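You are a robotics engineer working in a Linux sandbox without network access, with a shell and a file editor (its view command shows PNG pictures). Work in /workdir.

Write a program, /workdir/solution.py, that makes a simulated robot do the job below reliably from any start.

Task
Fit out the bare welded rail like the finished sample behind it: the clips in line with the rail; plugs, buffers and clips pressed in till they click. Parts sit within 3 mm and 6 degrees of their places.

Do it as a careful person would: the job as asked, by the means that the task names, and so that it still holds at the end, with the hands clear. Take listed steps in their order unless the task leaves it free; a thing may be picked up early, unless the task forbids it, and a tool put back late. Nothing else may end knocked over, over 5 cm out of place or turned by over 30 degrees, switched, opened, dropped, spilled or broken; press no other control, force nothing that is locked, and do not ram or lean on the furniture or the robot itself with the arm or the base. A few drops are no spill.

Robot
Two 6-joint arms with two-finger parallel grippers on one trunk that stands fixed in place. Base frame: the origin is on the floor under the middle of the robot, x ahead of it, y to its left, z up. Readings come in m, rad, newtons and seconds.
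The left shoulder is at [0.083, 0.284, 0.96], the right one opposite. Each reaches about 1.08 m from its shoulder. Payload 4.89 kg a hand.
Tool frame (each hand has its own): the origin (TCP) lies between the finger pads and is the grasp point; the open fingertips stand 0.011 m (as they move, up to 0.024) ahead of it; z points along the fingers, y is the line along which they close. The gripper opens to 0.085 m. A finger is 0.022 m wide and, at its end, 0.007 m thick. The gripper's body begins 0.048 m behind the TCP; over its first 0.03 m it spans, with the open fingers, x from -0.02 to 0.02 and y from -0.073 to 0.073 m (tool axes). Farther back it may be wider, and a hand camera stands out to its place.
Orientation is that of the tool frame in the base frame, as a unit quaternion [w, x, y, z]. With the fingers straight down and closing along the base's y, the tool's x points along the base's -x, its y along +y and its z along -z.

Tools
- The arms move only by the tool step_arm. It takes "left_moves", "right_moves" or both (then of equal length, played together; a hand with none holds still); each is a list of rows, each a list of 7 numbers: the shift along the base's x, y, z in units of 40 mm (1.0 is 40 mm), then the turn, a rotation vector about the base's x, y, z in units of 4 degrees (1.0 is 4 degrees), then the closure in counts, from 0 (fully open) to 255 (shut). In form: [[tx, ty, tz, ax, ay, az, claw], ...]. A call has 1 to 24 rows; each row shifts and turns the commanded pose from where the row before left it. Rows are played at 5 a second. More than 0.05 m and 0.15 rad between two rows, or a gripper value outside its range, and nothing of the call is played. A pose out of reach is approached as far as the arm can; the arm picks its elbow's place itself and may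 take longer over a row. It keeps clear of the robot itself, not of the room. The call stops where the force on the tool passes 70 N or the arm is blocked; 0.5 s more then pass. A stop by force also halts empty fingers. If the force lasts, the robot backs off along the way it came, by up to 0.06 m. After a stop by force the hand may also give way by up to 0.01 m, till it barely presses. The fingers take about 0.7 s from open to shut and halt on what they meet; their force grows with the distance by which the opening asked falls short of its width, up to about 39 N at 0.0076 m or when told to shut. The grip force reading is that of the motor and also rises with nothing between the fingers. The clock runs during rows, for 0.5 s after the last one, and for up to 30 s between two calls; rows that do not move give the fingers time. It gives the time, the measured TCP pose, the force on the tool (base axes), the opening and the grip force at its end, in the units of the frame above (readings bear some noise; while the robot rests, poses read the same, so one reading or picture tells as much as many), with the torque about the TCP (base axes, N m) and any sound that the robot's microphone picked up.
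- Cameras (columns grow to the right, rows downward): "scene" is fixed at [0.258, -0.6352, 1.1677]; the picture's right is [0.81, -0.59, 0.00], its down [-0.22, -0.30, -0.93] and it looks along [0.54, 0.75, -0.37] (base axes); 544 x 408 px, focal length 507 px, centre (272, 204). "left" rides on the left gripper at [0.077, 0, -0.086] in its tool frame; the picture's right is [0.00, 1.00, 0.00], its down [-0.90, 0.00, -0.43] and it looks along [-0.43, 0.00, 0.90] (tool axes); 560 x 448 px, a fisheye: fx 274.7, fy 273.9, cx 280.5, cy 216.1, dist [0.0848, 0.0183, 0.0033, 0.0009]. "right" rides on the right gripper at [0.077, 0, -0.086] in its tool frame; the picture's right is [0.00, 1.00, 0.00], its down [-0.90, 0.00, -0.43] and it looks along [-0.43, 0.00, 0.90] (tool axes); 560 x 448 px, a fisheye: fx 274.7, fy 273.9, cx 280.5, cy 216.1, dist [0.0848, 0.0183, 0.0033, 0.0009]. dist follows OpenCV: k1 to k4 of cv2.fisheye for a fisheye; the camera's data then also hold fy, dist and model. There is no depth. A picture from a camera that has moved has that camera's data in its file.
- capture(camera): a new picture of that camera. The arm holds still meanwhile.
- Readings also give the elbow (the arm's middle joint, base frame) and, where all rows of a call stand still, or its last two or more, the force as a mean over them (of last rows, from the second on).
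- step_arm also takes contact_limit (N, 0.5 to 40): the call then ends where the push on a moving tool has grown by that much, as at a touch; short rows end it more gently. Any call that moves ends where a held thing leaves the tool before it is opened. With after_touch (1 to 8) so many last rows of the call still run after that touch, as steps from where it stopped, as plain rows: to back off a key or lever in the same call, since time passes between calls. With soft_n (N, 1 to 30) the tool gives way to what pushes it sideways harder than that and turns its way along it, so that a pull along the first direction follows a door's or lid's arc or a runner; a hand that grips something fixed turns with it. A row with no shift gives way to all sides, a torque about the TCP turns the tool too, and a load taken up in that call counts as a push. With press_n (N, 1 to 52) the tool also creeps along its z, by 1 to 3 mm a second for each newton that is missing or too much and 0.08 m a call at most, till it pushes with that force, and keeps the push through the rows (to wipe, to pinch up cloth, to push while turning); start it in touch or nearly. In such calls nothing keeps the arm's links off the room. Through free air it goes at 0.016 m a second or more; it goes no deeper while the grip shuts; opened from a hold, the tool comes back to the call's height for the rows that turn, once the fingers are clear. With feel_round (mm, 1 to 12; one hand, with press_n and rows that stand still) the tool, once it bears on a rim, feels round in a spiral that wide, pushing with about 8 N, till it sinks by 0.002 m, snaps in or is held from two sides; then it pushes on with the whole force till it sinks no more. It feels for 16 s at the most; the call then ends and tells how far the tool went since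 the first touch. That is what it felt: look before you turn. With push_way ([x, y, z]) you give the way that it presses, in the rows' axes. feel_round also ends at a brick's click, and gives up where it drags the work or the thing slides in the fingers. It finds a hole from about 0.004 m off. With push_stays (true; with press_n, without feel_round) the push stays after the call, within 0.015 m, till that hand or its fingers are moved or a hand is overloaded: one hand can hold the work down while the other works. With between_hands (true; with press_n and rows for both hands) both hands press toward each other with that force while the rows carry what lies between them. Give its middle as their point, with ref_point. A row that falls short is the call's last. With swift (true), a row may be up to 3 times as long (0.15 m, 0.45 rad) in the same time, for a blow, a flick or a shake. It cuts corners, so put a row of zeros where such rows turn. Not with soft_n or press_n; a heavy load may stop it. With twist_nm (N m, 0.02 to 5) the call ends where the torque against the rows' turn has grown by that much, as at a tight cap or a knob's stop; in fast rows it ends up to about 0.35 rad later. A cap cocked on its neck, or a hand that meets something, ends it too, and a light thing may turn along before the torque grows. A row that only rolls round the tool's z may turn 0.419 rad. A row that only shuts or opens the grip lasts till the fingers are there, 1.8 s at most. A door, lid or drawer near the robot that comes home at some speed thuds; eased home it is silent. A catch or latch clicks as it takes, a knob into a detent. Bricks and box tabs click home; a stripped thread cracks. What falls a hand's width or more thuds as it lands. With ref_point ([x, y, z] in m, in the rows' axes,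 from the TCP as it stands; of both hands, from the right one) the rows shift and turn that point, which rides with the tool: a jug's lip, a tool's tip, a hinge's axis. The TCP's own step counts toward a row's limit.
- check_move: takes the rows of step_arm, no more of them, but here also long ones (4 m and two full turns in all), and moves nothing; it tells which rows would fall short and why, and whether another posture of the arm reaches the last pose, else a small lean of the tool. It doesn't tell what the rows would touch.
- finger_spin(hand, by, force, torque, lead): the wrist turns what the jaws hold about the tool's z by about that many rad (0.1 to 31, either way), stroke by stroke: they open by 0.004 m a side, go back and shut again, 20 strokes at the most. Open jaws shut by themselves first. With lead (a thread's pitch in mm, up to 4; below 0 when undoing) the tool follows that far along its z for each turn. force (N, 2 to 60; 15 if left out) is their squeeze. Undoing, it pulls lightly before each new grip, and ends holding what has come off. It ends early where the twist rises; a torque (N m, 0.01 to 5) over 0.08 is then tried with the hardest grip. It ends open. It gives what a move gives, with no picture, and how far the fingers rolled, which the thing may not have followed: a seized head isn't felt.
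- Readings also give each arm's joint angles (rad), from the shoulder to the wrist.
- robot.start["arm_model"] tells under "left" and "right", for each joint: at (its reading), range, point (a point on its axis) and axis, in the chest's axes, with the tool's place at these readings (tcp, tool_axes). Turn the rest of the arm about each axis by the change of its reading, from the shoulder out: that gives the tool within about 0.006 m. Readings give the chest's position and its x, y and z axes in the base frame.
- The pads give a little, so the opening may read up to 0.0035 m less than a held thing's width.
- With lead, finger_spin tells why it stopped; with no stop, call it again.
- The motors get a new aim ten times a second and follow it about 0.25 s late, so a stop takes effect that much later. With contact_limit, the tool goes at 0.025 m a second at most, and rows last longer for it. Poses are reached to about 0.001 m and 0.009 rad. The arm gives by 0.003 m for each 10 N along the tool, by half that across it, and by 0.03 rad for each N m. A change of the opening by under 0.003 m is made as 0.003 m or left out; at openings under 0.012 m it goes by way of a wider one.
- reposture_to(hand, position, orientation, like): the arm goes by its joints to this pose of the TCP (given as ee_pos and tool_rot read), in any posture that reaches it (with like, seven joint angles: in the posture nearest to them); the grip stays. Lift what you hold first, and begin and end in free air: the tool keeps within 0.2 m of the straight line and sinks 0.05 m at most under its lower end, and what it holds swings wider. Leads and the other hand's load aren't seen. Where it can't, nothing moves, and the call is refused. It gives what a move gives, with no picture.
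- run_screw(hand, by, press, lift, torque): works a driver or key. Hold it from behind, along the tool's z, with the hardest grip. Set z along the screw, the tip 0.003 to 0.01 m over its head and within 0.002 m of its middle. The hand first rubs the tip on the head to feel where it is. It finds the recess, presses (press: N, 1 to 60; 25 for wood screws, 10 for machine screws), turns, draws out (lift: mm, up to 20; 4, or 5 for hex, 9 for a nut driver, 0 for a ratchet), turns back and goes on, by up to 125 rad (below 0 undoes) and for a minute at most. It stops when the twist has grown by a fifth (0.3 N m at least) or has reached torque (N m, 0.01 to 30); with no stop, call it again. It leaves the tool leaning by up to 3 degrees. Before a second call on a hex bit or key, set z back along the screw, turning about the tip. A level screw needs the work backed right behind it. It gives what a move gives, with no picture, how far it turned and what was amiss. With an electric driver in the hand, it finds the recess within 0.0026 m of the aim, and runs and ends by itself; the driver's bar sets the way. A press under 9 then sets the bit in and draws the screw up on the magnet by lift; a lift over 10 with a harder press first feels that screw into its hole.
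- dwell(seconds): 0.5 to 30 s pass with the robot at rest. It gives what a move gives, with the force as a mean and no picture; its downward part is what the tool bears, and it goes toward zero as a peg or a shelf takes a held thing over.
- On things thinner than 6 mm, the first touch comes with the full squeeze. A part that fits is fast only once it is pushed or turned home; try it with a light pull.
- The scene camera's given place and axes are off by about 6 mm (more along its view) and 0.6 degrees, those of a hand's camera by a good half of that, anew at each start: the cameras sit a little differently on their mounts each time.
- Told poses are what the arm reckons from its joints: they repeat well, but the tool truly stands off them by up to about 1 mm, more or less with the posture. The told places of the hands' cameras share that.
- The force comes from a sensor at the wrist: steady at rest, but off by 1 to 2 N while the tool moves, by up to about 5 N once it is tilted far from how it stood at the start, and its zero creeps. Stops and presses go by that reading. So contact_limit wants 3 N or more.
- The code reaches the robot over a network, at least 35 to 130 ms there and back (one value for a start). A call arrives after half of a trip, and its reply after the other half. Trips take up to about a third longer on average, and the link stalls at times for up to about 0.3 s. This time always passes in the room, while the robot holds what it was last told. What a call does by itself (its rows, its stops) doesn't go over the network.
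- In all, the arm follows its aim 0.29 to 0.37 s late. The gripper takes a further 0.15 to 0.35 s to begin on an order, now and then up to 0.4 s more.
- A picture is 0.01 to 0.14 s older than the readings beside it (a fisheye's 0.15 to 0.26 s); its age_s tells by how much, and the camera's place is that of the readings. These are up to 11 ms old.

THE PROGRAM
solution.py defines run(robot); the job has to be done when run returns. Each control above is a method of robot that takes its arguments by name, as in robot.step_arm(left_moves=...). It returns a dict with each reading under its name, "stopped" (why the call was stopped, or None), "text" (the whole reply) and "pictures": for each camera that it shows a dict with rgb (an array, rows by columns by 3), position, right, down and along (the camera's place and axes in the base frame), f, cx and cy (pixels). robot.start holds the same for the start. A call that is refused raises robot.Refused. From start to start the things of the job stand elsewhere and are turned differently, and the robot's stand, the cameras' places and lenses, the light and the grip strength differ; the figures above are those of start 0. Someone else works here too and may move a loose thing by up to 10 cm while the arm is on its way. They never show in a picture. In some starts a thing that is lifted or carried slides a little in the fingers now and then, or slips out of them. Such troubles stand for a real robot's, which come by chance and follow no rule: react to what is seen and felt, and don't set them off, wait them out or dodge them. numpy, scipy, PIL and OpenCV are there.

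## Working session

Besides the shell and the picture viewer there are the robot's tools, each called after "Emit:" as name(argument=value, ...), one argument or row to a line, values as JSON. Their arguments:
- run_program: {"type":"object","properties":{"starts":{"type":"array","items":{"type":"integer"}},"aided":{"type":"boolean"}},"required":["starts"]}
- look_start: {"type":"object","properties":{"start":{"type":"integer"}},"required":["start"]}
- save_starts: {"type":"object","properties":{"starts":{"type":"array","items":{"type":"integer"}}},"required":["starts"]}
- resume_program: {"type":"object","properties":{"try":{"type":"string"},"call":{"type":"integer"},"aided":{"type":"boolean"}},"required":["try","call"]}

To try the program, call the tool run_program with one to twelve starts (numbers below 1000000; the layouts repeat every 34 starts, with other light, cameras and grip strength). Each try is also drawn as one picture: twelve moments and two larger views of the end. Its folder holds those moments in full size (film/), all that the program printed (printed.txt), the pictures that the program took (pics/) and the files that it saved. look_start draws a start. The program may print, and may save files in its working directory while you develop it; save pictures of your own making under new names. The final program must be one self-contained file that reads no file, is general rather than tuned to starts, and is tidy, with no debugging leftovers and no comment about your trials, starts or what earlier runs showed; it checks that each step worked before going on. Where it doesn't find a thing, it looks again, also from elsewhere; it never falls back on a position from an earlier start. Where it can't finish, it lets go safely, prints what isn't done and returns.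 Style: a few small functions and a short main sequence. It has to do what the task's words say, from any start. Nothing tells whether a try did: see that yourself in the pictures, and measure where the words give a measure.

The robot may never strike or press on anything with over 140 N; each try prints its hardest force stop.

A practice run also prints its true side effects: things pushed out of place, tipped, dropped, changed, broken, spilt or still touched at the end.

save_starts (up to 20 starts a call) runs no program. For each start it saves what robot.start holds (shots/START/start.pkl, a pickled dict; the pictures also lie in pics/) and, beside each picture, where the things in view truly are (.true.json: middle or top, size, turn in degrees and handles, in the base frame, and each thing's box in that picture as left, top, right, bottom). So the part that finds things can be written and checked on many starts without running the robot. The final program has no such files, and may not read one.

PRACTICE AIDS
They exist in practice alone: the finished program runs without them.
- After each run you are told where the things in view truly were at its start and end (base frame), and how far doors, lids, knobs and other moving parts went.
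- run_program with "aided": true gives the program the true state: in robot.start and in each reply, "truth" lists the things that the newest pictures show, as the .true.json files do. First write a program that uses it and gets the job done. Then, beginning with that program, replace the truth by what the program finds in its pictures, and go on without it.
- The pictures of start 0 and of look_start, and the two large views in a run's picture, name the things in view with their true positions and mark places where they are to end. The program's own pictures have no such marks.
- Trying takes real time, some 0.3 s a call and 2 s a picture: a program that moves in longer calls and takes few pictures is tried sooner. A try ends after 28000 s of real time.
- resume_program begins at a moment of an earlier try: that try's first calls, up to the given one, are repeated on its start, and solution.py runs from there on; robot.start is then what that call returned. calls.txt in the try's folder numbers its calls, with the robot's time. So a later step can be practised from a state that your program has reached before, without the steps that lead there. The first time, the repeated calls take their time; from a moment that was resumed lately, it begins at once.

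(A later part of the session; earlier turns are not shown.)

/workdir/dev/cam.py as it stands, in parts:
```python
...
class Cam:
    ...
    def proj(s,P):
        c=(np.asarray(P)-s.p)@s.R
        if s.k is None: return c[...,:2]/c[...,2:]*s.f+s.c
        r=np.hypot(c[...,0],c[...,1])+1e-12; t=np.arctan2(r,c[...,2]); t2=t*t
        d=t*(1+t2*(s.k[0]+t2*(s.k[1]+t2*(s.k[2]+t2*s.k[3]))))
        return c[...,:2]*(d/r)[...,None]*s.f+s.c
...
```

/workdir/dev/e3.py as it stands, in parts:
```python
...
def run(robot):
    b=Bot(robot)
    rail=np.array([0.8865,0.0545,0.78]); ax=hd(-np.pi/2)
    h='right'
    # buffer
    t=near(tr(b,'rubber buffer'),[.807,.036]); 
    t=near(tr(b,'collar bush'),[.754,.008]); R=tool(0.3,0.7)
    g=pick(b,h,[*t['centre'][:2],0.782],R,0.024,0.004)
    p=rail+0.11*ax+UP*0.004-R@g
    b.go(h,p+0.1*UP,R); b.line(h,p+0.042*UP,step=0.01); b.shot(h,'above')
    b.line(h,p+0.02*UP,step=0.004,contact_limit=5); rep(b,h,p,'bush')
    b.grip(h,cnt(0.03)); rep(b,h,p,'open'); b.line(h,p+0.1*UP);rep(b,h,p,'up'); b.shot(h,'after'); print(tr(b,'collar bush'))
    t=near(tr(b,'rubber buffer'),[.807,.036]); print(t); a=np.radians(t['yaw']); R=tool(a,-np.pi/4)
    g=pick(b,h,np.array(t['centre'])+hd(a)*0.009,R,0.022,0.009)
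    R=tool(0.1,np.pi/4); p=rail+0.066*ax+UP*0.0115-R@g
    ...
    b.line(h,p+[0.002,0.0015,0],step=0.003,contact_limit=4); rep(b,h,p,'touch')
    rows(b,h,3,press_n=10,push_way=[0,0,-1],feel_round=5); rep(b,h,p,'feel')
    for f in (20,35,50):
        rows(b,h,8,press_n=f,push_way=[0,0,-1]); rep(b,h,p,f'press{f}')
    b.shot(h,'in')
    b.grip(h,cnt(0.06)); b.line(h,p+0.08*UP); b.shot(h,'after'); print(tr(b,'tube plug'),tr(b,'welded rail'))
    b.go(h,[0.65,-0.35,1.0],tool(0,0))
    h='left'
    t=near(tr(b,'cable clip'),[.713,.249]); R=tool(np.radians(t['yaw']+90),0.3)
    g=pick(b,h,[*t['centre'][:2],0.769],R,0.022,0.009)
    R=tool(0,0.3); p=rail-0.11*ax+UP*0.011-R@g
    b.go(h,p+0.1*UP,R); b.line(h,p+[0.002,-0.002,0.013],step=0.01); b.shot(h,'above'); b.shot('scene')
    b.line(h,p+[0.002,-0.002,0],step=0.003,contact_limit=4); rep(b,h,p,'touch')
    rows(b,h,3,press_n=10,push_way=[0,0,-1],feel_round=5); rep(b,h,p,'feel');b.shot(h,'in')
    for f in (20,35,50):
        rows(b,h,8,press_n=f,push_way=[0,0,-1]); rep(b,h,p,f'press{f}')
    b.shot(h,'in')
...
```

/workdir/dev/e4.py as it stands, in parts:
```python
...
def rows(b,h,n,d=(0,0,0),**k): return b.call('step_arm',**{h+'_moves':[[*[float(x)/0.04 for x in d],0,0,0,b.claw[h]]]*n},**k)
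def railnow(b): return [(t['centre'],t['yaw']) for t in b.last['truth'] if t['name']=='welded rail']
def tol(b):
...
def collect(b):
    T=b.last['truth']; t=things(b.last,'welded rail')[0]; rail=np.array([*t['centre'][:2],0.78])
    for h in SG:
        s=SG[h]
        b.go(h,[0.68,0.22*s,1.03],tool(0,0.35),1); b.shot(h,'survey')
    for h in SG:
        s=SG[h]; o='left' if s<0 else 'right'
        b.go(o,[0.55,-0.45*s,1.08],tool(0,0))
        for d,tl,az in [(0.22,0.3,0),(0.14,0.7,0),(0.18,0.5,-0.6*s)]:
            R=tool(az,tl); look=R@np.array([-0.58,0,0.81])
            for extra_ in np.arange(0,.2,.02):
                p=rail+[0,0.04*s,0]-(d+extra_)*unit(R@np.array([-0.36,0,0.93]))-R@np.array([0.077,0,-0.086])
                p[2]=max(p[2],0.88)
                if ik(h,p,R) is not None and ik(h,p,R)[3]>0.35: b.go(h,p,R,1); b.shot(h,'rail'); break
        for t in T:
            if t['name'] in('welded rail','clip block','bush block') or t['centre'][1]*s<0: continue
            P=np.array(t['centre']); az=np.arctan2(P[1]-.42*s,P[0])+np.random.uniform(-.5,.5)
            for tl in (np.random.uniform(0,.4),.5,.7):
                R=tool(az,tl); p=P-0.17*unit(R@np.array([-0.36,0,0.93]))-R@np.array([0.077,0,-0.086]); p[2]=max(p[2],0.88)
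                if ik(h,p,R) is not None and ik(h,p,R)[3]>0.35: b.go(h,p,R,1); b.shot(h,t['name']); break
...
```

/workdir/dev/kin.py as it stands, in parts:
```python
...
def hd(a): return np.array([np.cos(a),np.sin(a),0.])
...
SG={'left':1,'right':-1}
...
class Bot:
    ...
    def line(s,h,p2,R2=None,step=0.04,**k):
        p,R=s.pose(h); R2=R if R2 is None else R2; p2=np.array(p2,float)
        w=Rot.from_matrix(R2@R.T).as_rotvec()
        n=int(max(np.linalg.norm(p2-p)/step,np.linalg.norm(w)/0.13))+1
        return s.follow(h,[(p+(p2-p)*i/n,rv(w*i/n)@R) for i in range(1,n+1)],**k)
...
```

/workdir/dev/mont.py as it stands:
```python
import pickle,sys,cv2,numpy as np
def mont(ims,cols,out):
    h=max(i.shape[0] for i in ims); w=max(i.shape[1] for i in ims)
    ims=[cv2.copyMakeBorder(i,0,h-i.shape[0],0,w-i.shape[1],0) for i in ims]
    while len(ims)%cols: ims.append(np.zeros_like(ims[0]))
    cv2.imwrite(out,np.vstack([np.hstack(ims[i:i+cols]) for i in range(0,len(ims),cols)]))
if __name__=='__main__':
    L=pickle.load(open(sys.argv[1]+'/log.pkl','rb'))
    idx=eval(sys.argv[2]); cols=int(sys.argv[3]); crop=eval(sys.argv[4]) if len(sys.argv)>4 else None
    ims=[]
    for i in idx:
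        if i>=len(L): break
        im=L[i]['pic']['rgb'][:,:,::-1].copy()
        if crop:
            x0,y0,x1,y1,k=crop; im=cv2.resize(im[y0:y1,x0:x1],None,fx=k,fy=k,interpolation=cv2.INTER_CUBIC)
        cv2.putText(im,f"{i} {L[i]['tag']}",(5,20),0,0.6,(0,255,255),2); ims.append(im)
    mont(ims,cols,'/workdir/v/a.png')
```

```bash
cd /workdir; for d in $(ls -d runs/* | tail -8); do echo $d; stat -c '%y' $d/solution.py $d/log.pkl;  grep -v STOPPED $d/printed.txt | cut -c1-330; done
```

```text
runs/008_start11
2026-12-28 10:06:07.194921977 +0000
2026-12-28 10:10:50.928827507 +0000
down t 4.4 p [0.7792, 0.2202, 0.7662] f [0.0, -0.2, 0.0] w 0.0425 0.0 stop None
grip t 6.6 p [0.7791, 0.2202, 0.7661] f [-0.2, -0.1, -0.1] w 0.0207 55.3 stop None
{'name': 'rubber buffer', 'centre': [0.779, 0.293, 0.751], 'size': [0.022, 0.022, 0.027], 'yaw': -125.0, 'tilt': 90, 'foot_top_z': [0.736, 0.766]}
down t 28.8 p [0.7685, 0.2779, 0.7662] f [-1.9, 0.3, 1.0] w 0.0422 0.1 stop None
grip t 31.0 p [0.7685, 0.2778, 0.7662] f [-1.7, 0.2, 1.5] w 0.0255 55.2 stop None
   at [0.003 0.    0.   ] 40.1 [ 2.7  0.1 13.6] [-0.4, 1.0, 0.4] 0.0266 None None
      touch 41.8 [2.4 0.4 9.5] [0.1, 1.2, 1.7] 0.0266 stop None
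   at [-0.003  0.     0.   ] 44.7 [-3.1  0.1 14.4] [-0.3, 1.0, 0.7] 0.0266 None None
      touch 46.5 [-2.9 -0.1  9.7] [0.0, 1.1, 1.5] 0.0266 stop None
   at [0.     0.0025 0.    ] 49.4 [ 0.1  2.4 13.6] [-0.8, 0.9, 0.9] 0.0266 None None
      touch 50.9 [0.2 2.6 9.4] [-2.3, 2.0, 7.0] 0.0266 None None
   at [ 0.     -0.0025  0.    ] 53.8 [-0.3 -3.2 13.7] [-0.5, 1.4, 0.2] 0.0266 None None
      touch 55.5 [-0.3 -2.1  9.6] [-0.1, 0.7, 1.7] 0.0266 stop None
   at [0.002 0.    0.   ] 58.4 [ 1.5 -0.5 14.1] [-0.6, 1.3, 0.1] 0.0266 None None
      touch 60.2 [ 2.2 -0.1  9.4] [-0.3, 1.2, 1.7] 0.0266 stop None
   at [-0.002  0.     0.   ] 63.1 [-2.3  0.2 14.6] [-0.2, 1.2, 0.5] 0.0266 None None
      touch 64.8 [-2.2 -0.5  9.6] [-0.4, 1.4, 1.3] 0.0266 stop None
   at [0.     0.0015 0.    ] 67.7 [ 0.1  2.3 13.9] [-0.5, 1.0, 0.5] 0.0266 None None
      touch 69.3 [0.2 1.4 9.4] [-0.2, 1.3, 1.2] 0.0266 stop None
   at [ 0.     -0.0015  0.    ] 72.2 [-0.3 -1.2 14. ] [-0.4, 1.2, 0.5] 0.0266 None None
      touch 74.0 [ 0.1 -2.2  9.5] [-0.4, 1.0, 1.8] 0.0266 stop None
   at [0.001 0.    0.   ] 76.9 [ 1.5 -0.6 13.7] [-0.6, 1.0, 0.8] 0.0266 None None
      touch 78.5 [1.1 0.4 9.5] [-0.1, 1.3, 2.1] 0.0266 stop None
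   at [-0.001  0.     0.   ] 81.4 [-0.7 -0.4 13.7] [-0.6, 1.0, 0.3] 0.0266 None None
      touch 83.2 [-1.2  0.5  9.4] [0.0, 1.3, 1.7] 0.0266 stop None
[([0.853, 0.011, 0.79], -91.0)]
   in 86.9 [-0.2 -0.2  9.4] [-0.3, 1.2, 1.3] 0.0266 stop None
   open 88.3 [-0.1 -0.2  9.5] [-0.9, 0.9, 0.4] 0.0296 None None
[{'name': 'rubber buffer', 'centre': [0.851, 0.034, 0.791], 'size': [0.022, 0.022, 0.027], 'yaw': 180.0, 'tilt': 89, 'foot_top_z': [0.775, 0.806]}, {'name': 'rubber buffer', 'centre': [0.783, -0.026, 0.751], 'size': [0.022, 0.022, 0.027], 'yaw': 159.0, 'tilt': 90, 'foot_top_z': [0.74, 0.762]}]
   regrip 91.0 [-5.7 -0.3 11.3] [-0.3, 1.0, 0.6] 0.0 None None
   push 92.4 [-6.  -0.3  5.6] [-1.3, 1.1, 0.5] 0.0 None None
   push 93.5 [-6.2 -0.4  4.4] [-2.8, 2.3, 8.5] 0.0 None None
   push 94.7 [-6.5 -0.4  4.3] [-3.9, 3.4, 18.8] 0.0 None None
   push 95.9 [-6.7 -0.4  4.1] [-5.6, 4.5, 28.6] 0.0 None None
   push 97.1 [-6.8 -0.2  3.7] [-6.6, 5.5, 39.1] 0.0 None None
   push 98.2 [-7.  -0.2  3.5] [-10.6, 6.2, 48.9] 0.0 None None
   ease 99.3 [-6.4 -0.3  8.6] [-0.7, 1.4, 0.7] 0.0 None None
[{'name': 'rubber buffer', 'centre': [0.87, 0.043, 0.791], 'size': [0.022, 0.022, 0.027], 'yaw': 35.0, 'tilt': 90, 'foot_top_z': [0.776, 0.807]}, {'name': 'rubber buffer', 'centre': [0.783, -0.026, 0.751], 'size': [0.022, 0.022, 0.027], 'yaw': 159.0, 'tilt': 90, 'foot_top_z': [0.74, 0.762]}] [([0.853, 0.012, 0.79], -91.0)]
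runs/008_start14
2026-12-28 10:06:06.330809495 +0000
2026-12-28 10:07:52.280821350 +0000
runs/008_start17
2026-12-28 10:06:32.708125860 +0000
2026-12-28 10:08:42.304823074 +0000
grip t 45.2 p [0.9821, -0.0969, 0.8345] f [0.7, 1.4, 1.5] w 0.04 53.2 stop None
drag t 47.3 p [0.9696, -0.1207, 0.8345] f [0.7, 0.6, 0.1] w 0.04 52.7 stop None
[-0.25, 0.14, 0.05]
drag t 48.6 p [0.9575, -0.1449, 0.8346] f [1.0, 1.4, -0.8] w 0.04 53.3 stop None
[-0.53, 0.21, -0.01]
drag t 49.9 p [0.9465, -0.1687, 0.8348] f [0.9, 1.3, -1.1] w 0.04 52.7 stop None
[-0.45, 0.23, 0.08]
drag t 51.1 p [0.9341, -0.1923, 0.8347] f [1.1, 1.5, -0.9] w 0.04 52.8 stop None
[-0.58, 0.38, -0.02]
[([1.003, -0.029, 0.79], -113.0)]
runs/008_start29
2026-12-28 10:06:07.060014026 +0000
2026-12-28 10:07:59.312821593 +0000
runs/008_start30
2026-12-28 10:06:35.379677477 +0000
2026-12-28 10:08:15.732822158 +0000
runs/008_start31
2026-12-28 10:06:33.548531071 +0000
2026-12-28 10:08:10.824821989 +0000
runs/008_start5
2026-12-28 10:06:31.203018285 +0000
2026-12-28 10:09:59.780825744 +0000
down t 7.9 p [0.7708, -0.1468, 0.7818] f [1.5, 0.3, 1.2] w 0.0604 0.0 stop None
grip t 10.2 p [0.7705, -0.1468, 0.7818] f [1.3, 0.0, 1.4] w 0.04 73.8 stop None
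   at [0.002 0.    0.   ] 16.1 [ 2.2  0.  20.3] [0.9, -0.1, 1.5] 0.04 None None
      touch 17.9 [ 2.3 -0.2 15.6] [1.7, 0.5, 2.1] 0.04 stop None
   at [-0.002  0.     0.   ] 20.8 [-2.3  0.4 19. ] [1.2, -0.4, 1.2] 0.04 None None
      touch 22.7 [-2.   0.   6.1] [1.0, -0.1, 1.1] 0.04 None None
   at [0.    0.002 0.   ] 25.5 [ 0.5  2.3 19.5] [1.6, -0.6, 0.9] 0.04 None None
      touch 27.4 [ 0.6  2.2 15.5] [1.3, -0.4, 2.5] 0.04 stop None
   at [ 0.    -0.002  0.   ] 30.2 [-0.  -1.8 19.5] [1.4, -0.3, 1.6] 0.04 None None
      touch 32.1 [-0.  -1.7 15.7] [1.6, -0.1, 1.9] 0.04 stop None
   at [0.0013 0.     0.    ] 34.9 [ 1.4  0.2 19.4] [0.7, -0.1, 0.9] 0.04 None None
      touch 36.5 [ 1.7  0.1 15.4] [1.4, 0.2, 2.0] 0.04 stop None
   at [-0.0013  0.      0.    ] 39.3 [-1.5 -0.5 18.4] [0.4, 0.0, 1.1] 0.04 None None
      touch 40.8 [-1.6 -0.3  7.1] [1.0, -0.3, 1.9] 0.04 None None
   at [0.     0.0013 0.    ] 43.6 [-0.2  1.6 18.9] [0.9, 0.4, 0.7] 0.04 None None
      touch 45.1 [ 0.2  1.4 15.3] [1.5, -0.3, 2.0] 0.04 stop None
   at [ 0.     -0.0013  0.    ] 47.9 [ 0.1 -2.1 19.4] [0.6, 0.2, 0.7] 0.04 None None
      touch 49.7 [ 0.1 -1.1  6.7] [0.4, 0.7, 1.3] 0.04 None None
   at [0.0007 0.     0.    ] 52.5 [ 0.9 -0.7 19.5] [0.7, -0.3, 0.4] 0.04 None None
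      touch 54.2 [1.2 0.  6.9] [0.6, -0.7, 0.8] 0.04 None None
   at [-0.0007  0.      0.    ] 57.0 [-1.2  0.1 18.9] [0.8, 0.1, 1.3] 0.04 None None
      touch 58.6 [ 0.1 -0.4  6.3] [0.7, 0.2, 1.2] 0.04 None None
   at [0.     0.0007 0.    ] 61.4 [ 0.6  0.9 18.3] [0.7, 0.1, 0.9] 0.04 None None
      touch 62.9 [0.2 0.9 7.8] [1.7, -1.9, 1.6] 0.04 None None
   at [ 0.     -0.0007  0.    ] 65.7 [-0.2 -0.5 18.7] [1.2, 0.5, 1.1] 0.04 None None
      touch 67.3 [ 0.6 -1.1  7.2] [0.7, 1.4, 1.5] 0.04 None None
[([0.887, 0.054, 0.79], -90.0)]
   in 71.5 [0.1 0.  2.9] [1.3, 0.3, 5.1] 0.04 None None
   push 72.6 [0.2 0.  2.8] [0.0, -1.0, 14.6] 0.04 None None
   push 73.7 [0.2 0.  2.7] [-1.4, -1.4, 24.3] 0.04 None None
   push 74.8 [-0.   0.   2.6] [-2.8, -2.0, 33.9] 0.04 None None
   push 76.0 [-0.2 -0.2  1.4] [-5.1, -3.4, 41.9] 0.04 None snap
   ease 76.9 [ 0.1 -0.2  1.5] [1.0, 0.0, 6.5] 0.04 None None
[{'name': 'tube plug', 'centre': [0.639, -0.242, 0.751], 'size': [0.04, 0.04, 0.023], 'yaw': 14.0, 'tilt': 0, 'foot_top_z': [0.74, 0.763]}, {'name': 'tube plug', 'centre': [0.887, -0.115, 0.838], 'size': [0.04, 0.04, 0.023], 'yaw': -90.0, 'tilt': 0, 'foot_top_z': [0.826, 0.849]}] [([0.887, 0.055, 0.79], -90.0)]
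runs/008_start8
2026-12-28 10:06:06.250658986 +0000
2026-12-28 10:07:52.152821346 +0000
```

```bash
cd /workdir/dev; python3 - <<'E'
import pickle,cv2,numpy as np
from mont import mont
ims=[]
for s,idx in [(17,[0,2,3,8]),(31,[1,2,3,6]),(14,[0,3,6,7]),(29,[1,3,6,12]),(30,[0,4,6,9])]:
    L=pickle.load(open(f'../runs/008_start{s}/log.pkl','rb'))
    for i in idx:
        im=cv2.resize(L[i]['pic']['rgb'][:380,:,::-1],None,fx=.8,fy=.8,interpolation=cv2.INTER_AREA); cv2.putText(im,f"{s}/{i} {L[i]['tag']}",(5,20),0,0.6,(0,255,255),2); ims.append(im)
mont(ims,4,'../v/a.png')
E
```

```text
(no output)
```

View /workdir/v/a.png

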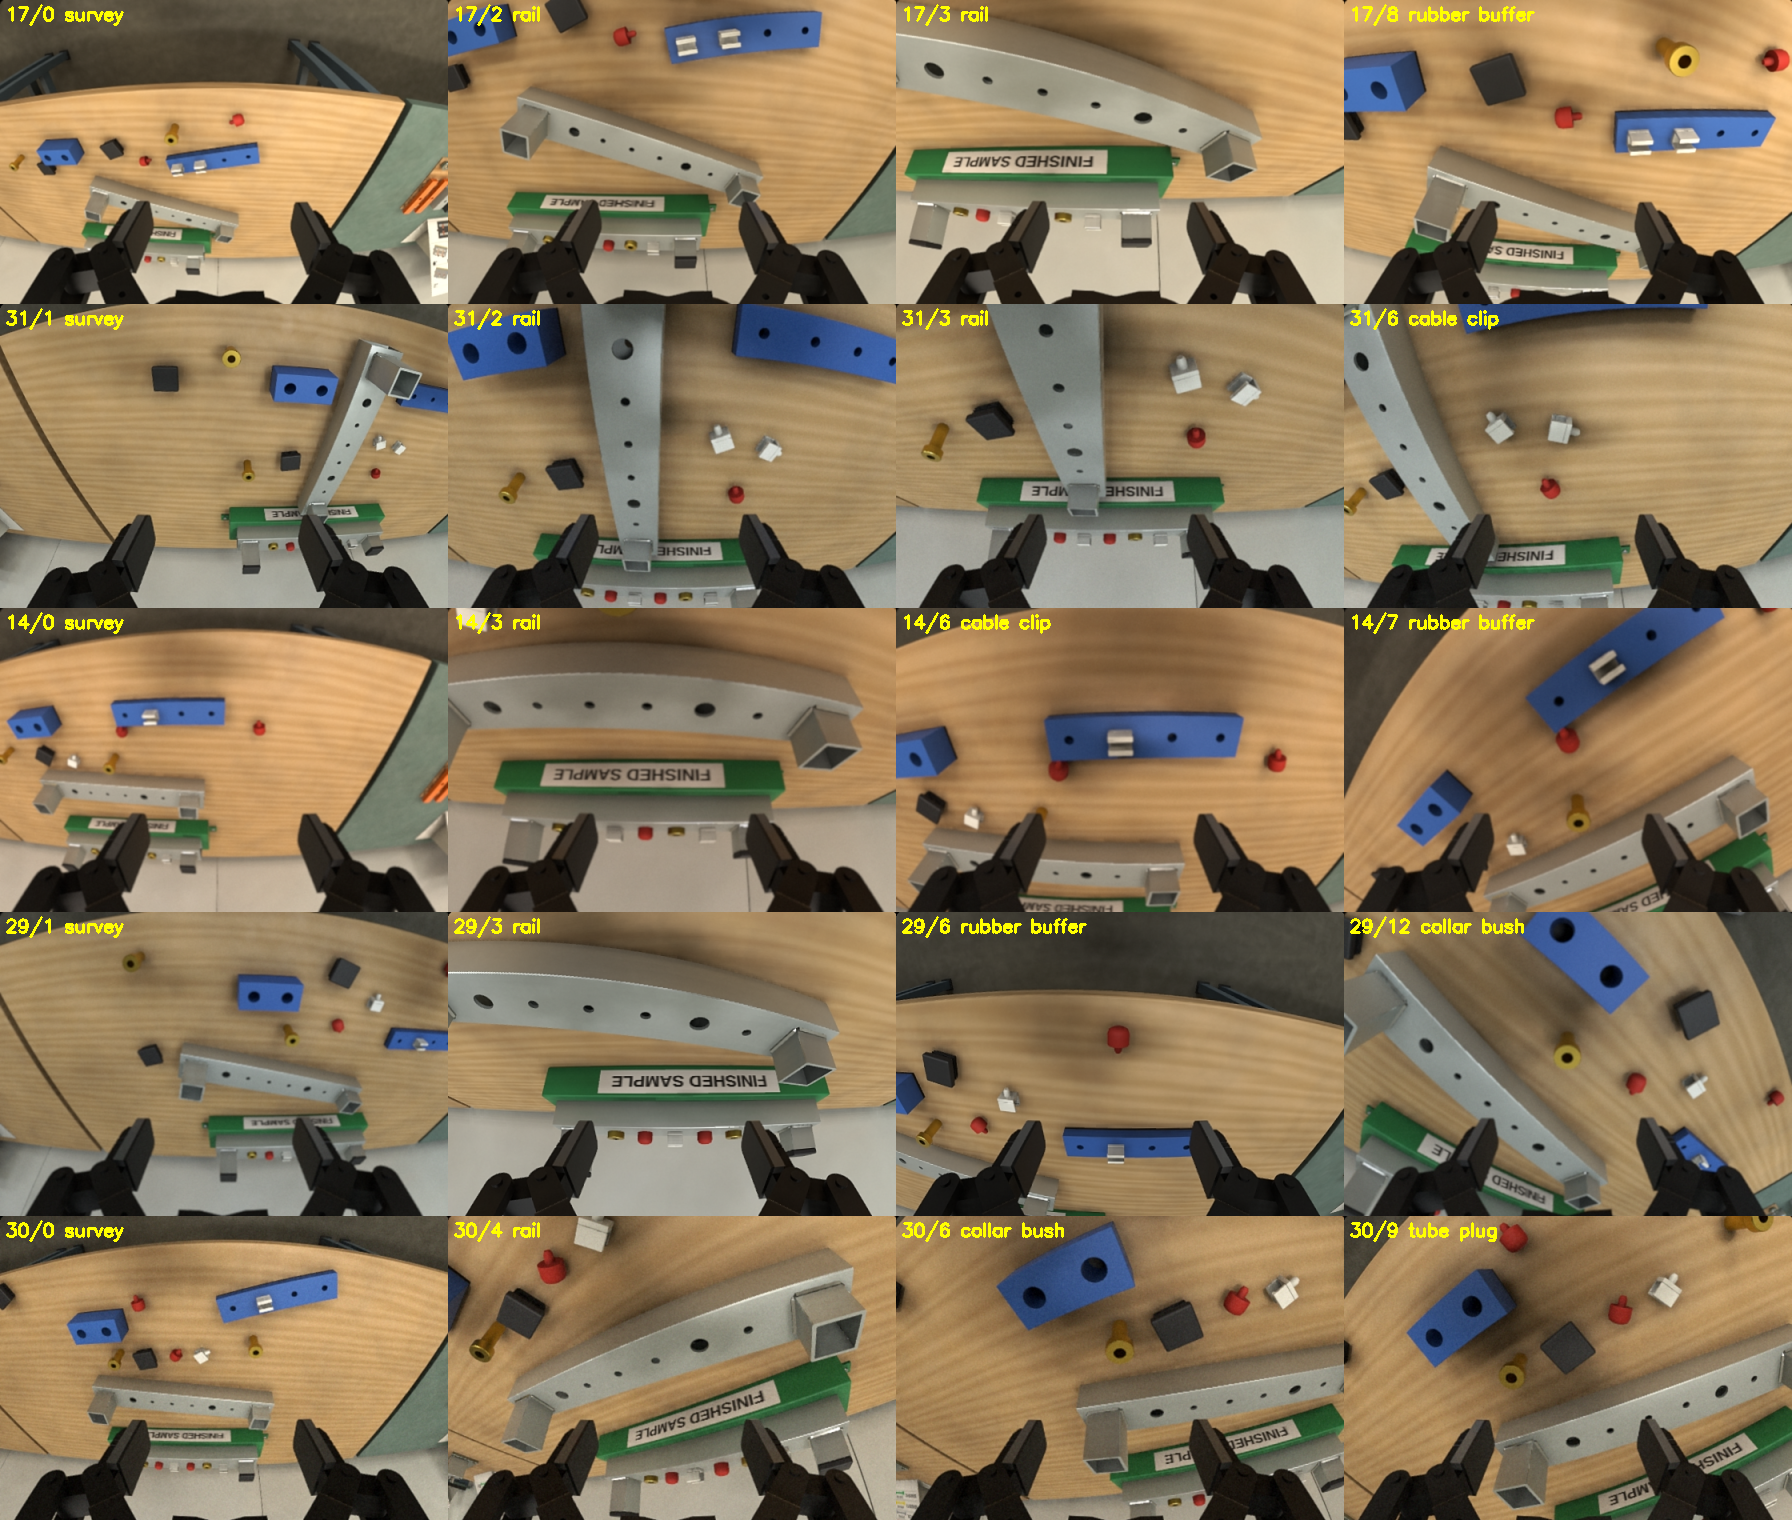

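```bash
cd /workdir/dev; cat > data.py <<'E'
import pickle,json,glob
def starts():
    for s in range(34):
        d=pickle.load(open(f'/workdir/shots/{s}/start.pkl','rb')); T={}
        for c in ['scene','left','right']:
            for t in json.load(open(f'/workdir/shots/{s}/pics/000_{c}.true.json'))['things']: T[(t['name'],tuple(t['centre']))]=t
        yield s,d,list(T.values())
def log(s,run='008'): return pickle.load(open(f'/workdir/runs/{run}_start{s}/log.pkl','rb'))
E
python3 -c "import matplotlib; print(matplotlib.__version__)"; python3 - <<'E'
from cam import *; import data
W=900; plot=np.zeros((W,W,3),np.uint8); plot2=plot.copy()
col={'welded rail':(160,160,160),'collar bush':(0,255,255),'tube plug':(255,0,255),'rubber buffer':(0,0,255),'cable clip':(255,255,255),'clip block':(255,100,0),'bush block':(255,100,0),'wood':(0,120,200)}
def put(n,v):
    x=int((v[0]+1.2)*300); y=int((v[1]+1.7)*300); cv2.circle(plot,(x,y),1,col[n],-1)
    x=int((v[2]+2.2)*300); cv2.circle(plot2,(x,y),1,col[n],-1)
def feat(rgb):
    l=np.log(cv2.GaussianBlur(rgb.astype(np.float32),(0,0),0.8)+8); return np.dstack([l[...,0]-l[...,1],l[...,2]-l[...,1],l[...,1]])
def do(pic,T,tag):
    c=Cam(pic); F=feat(c.rgb); R=[t for t in T if t['name']=='welded rail']
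    if not R: return
    x=R[0]['centre'][0]
    X,Y=np.meshgrid(np.arange(x-.2,x+.1,.01),np.arange(-.5,.5,.01)); uv=c.proj(np.dstack([X,Y,X*0+.74])).reshape(-1,2)
    ok=(uv[:,0]>0)&(uv[:,0]<559)&(uv[:,1]>0)&(uv[:,1]<240); f=F[uv[ok,1].astype(int),uv[ok,0].astype(int)]
    if len(f)<20: return
    w=np.median(f,0); 
    if tag: print(tag,w.round(2),end=' | ')
    for v in f[::40]: put('wood',v-w)
    for t in T:
        P=np.array(t['centre'])+np.random.uniform(-.004,.004,(3,3))
        if t['name']=='welded rail': P=np.array([*t['centre'][:2],.78])+np.outer(np.random.uniform(-.14,.14,5),hd(np.radians(t['yaw'])))+.015*hd(np.radians(t['yaw']+90))
        for u in c.proj(P):
            if 0<u[0]<559 and 0<u[1]<240: put(t['name'],F[int(u[1]),int(u[0])]-w)
for s,d,T in data.starts():
    for h in SG: do(d['pictures'][h],T,f'{s}{h[0]}')
for s in (17,31,14,29,30,8):
    for l in data.log(s): do(l['pic'],l['truth'],'')
for p,o in ((plot,1.2),(plot2,2.2)):
    for v in np.arange(-2,2,.5):
        cv2.putText(p,str(v),(int((v+o)*300),12),0,.4,(0,255,0)); cv2.putText(p,str(v),(0,int((v+1.7)*300)),0,.4,(0,255,0))
        cv2.line(p,(int((v+o)*300),0),(int((v+o)*300),W),(0,60,0));cv2.line(p,(0,int((v+1.7)*300)),(W,int((v+1.7)*300)),(0,60,0))
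cv2.imwrite('../v/a.png',np.hstack([plot,plot2]))
E
```

```text
0l [ 0.25 -0.39  5.08] | 0r [ 0.21 -0.35  4.98] | 1r [ 0.19 -0.31  5.28] | 2l [ 0.2  -0.34  5.04] | 2r [ 0.16 -0.32  5.01] | 4l [ 0.17 -0.31  5.02] | 4r [ 0.19 -0.36  5.  ] | 5r [ 0.23 -0.37  4.93] | 6l [ 0.24 -0.31  5.01] | 6r [ 0.16 -0.27  5.08] | 8l [ 0.24 -0.37  5.05] | 8r [ 0.22 -0.36  5.05] | 9l [ 0.25 -0.41  5.11] | 9r [ 0.2  -0.36  5.18] | 10l [ 0.21 -0.39  5.11] | 10r [ 0.19 -0.35  4.96] | 11l [ 0.2  -0.36  5.05] | 11r [ 0.25 -0.38  4.97] | 12l [ 0.2  -0.33  5.05] | 12r [ 0.18 -0.34  4.92] | 14r [-0.01  0.22  4.61] | 15l [ 0.19 -0.31  5.15] | 15r [ 0.2  -0.32  4.72] | 16l [ 0.21 -0.38  5.22] | 18l [ 0.2  -0.37  5.07] | 18r [ 0.21 -0.34  5.03] | 19r [ 0.22 -0.38  4.98] | 20l [ 0.23 -0.4   5.08] | 20r [ 0.26 -0.39  5.09] | 21l [ 0.22 -0.34  4.95] | 21r [ 0.23 -0.33  5.13] | 22l [ 0.26 -0.38  5.04] | 22r [ 0.21 -0.35  5.05] | 23r [ 0.19 -0.33  5.03] | 24l [ 0.23 -0.35  4.9 ] | 24r [ 0.21 -0.35  4.97] | 25l [ 0.21 -0.36  5.26] | 25r [ 0.21 -0.32  5.02] | 27r [ 0.19 -0.27  4.99] | 28r [ 0.17 -0.28  5.11] | 29l [ 0.18 -0.33  5.03] | 29r [ 0.16 -0.3   5.07] | 30l [ 0.21 -0.36  5.05] | 31l [ 0.16 -0.3   5.06] | 31r [ 0.16 -0.31  5.09] | 32l [ 0.2  -0.37  5.11] | 33l [ 0.18 -0.31  5.03] | 33r [ 0.16 -0.28  5.05] | Traceback (most recent call last):
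  File "<string>", line 1, in <module>
    import matplotlib; print(matplotlib.__version__)
    ^^^^^^^^^^^^^^^^^
ModuleNotFoundError: No module named 'matplotlib'
```

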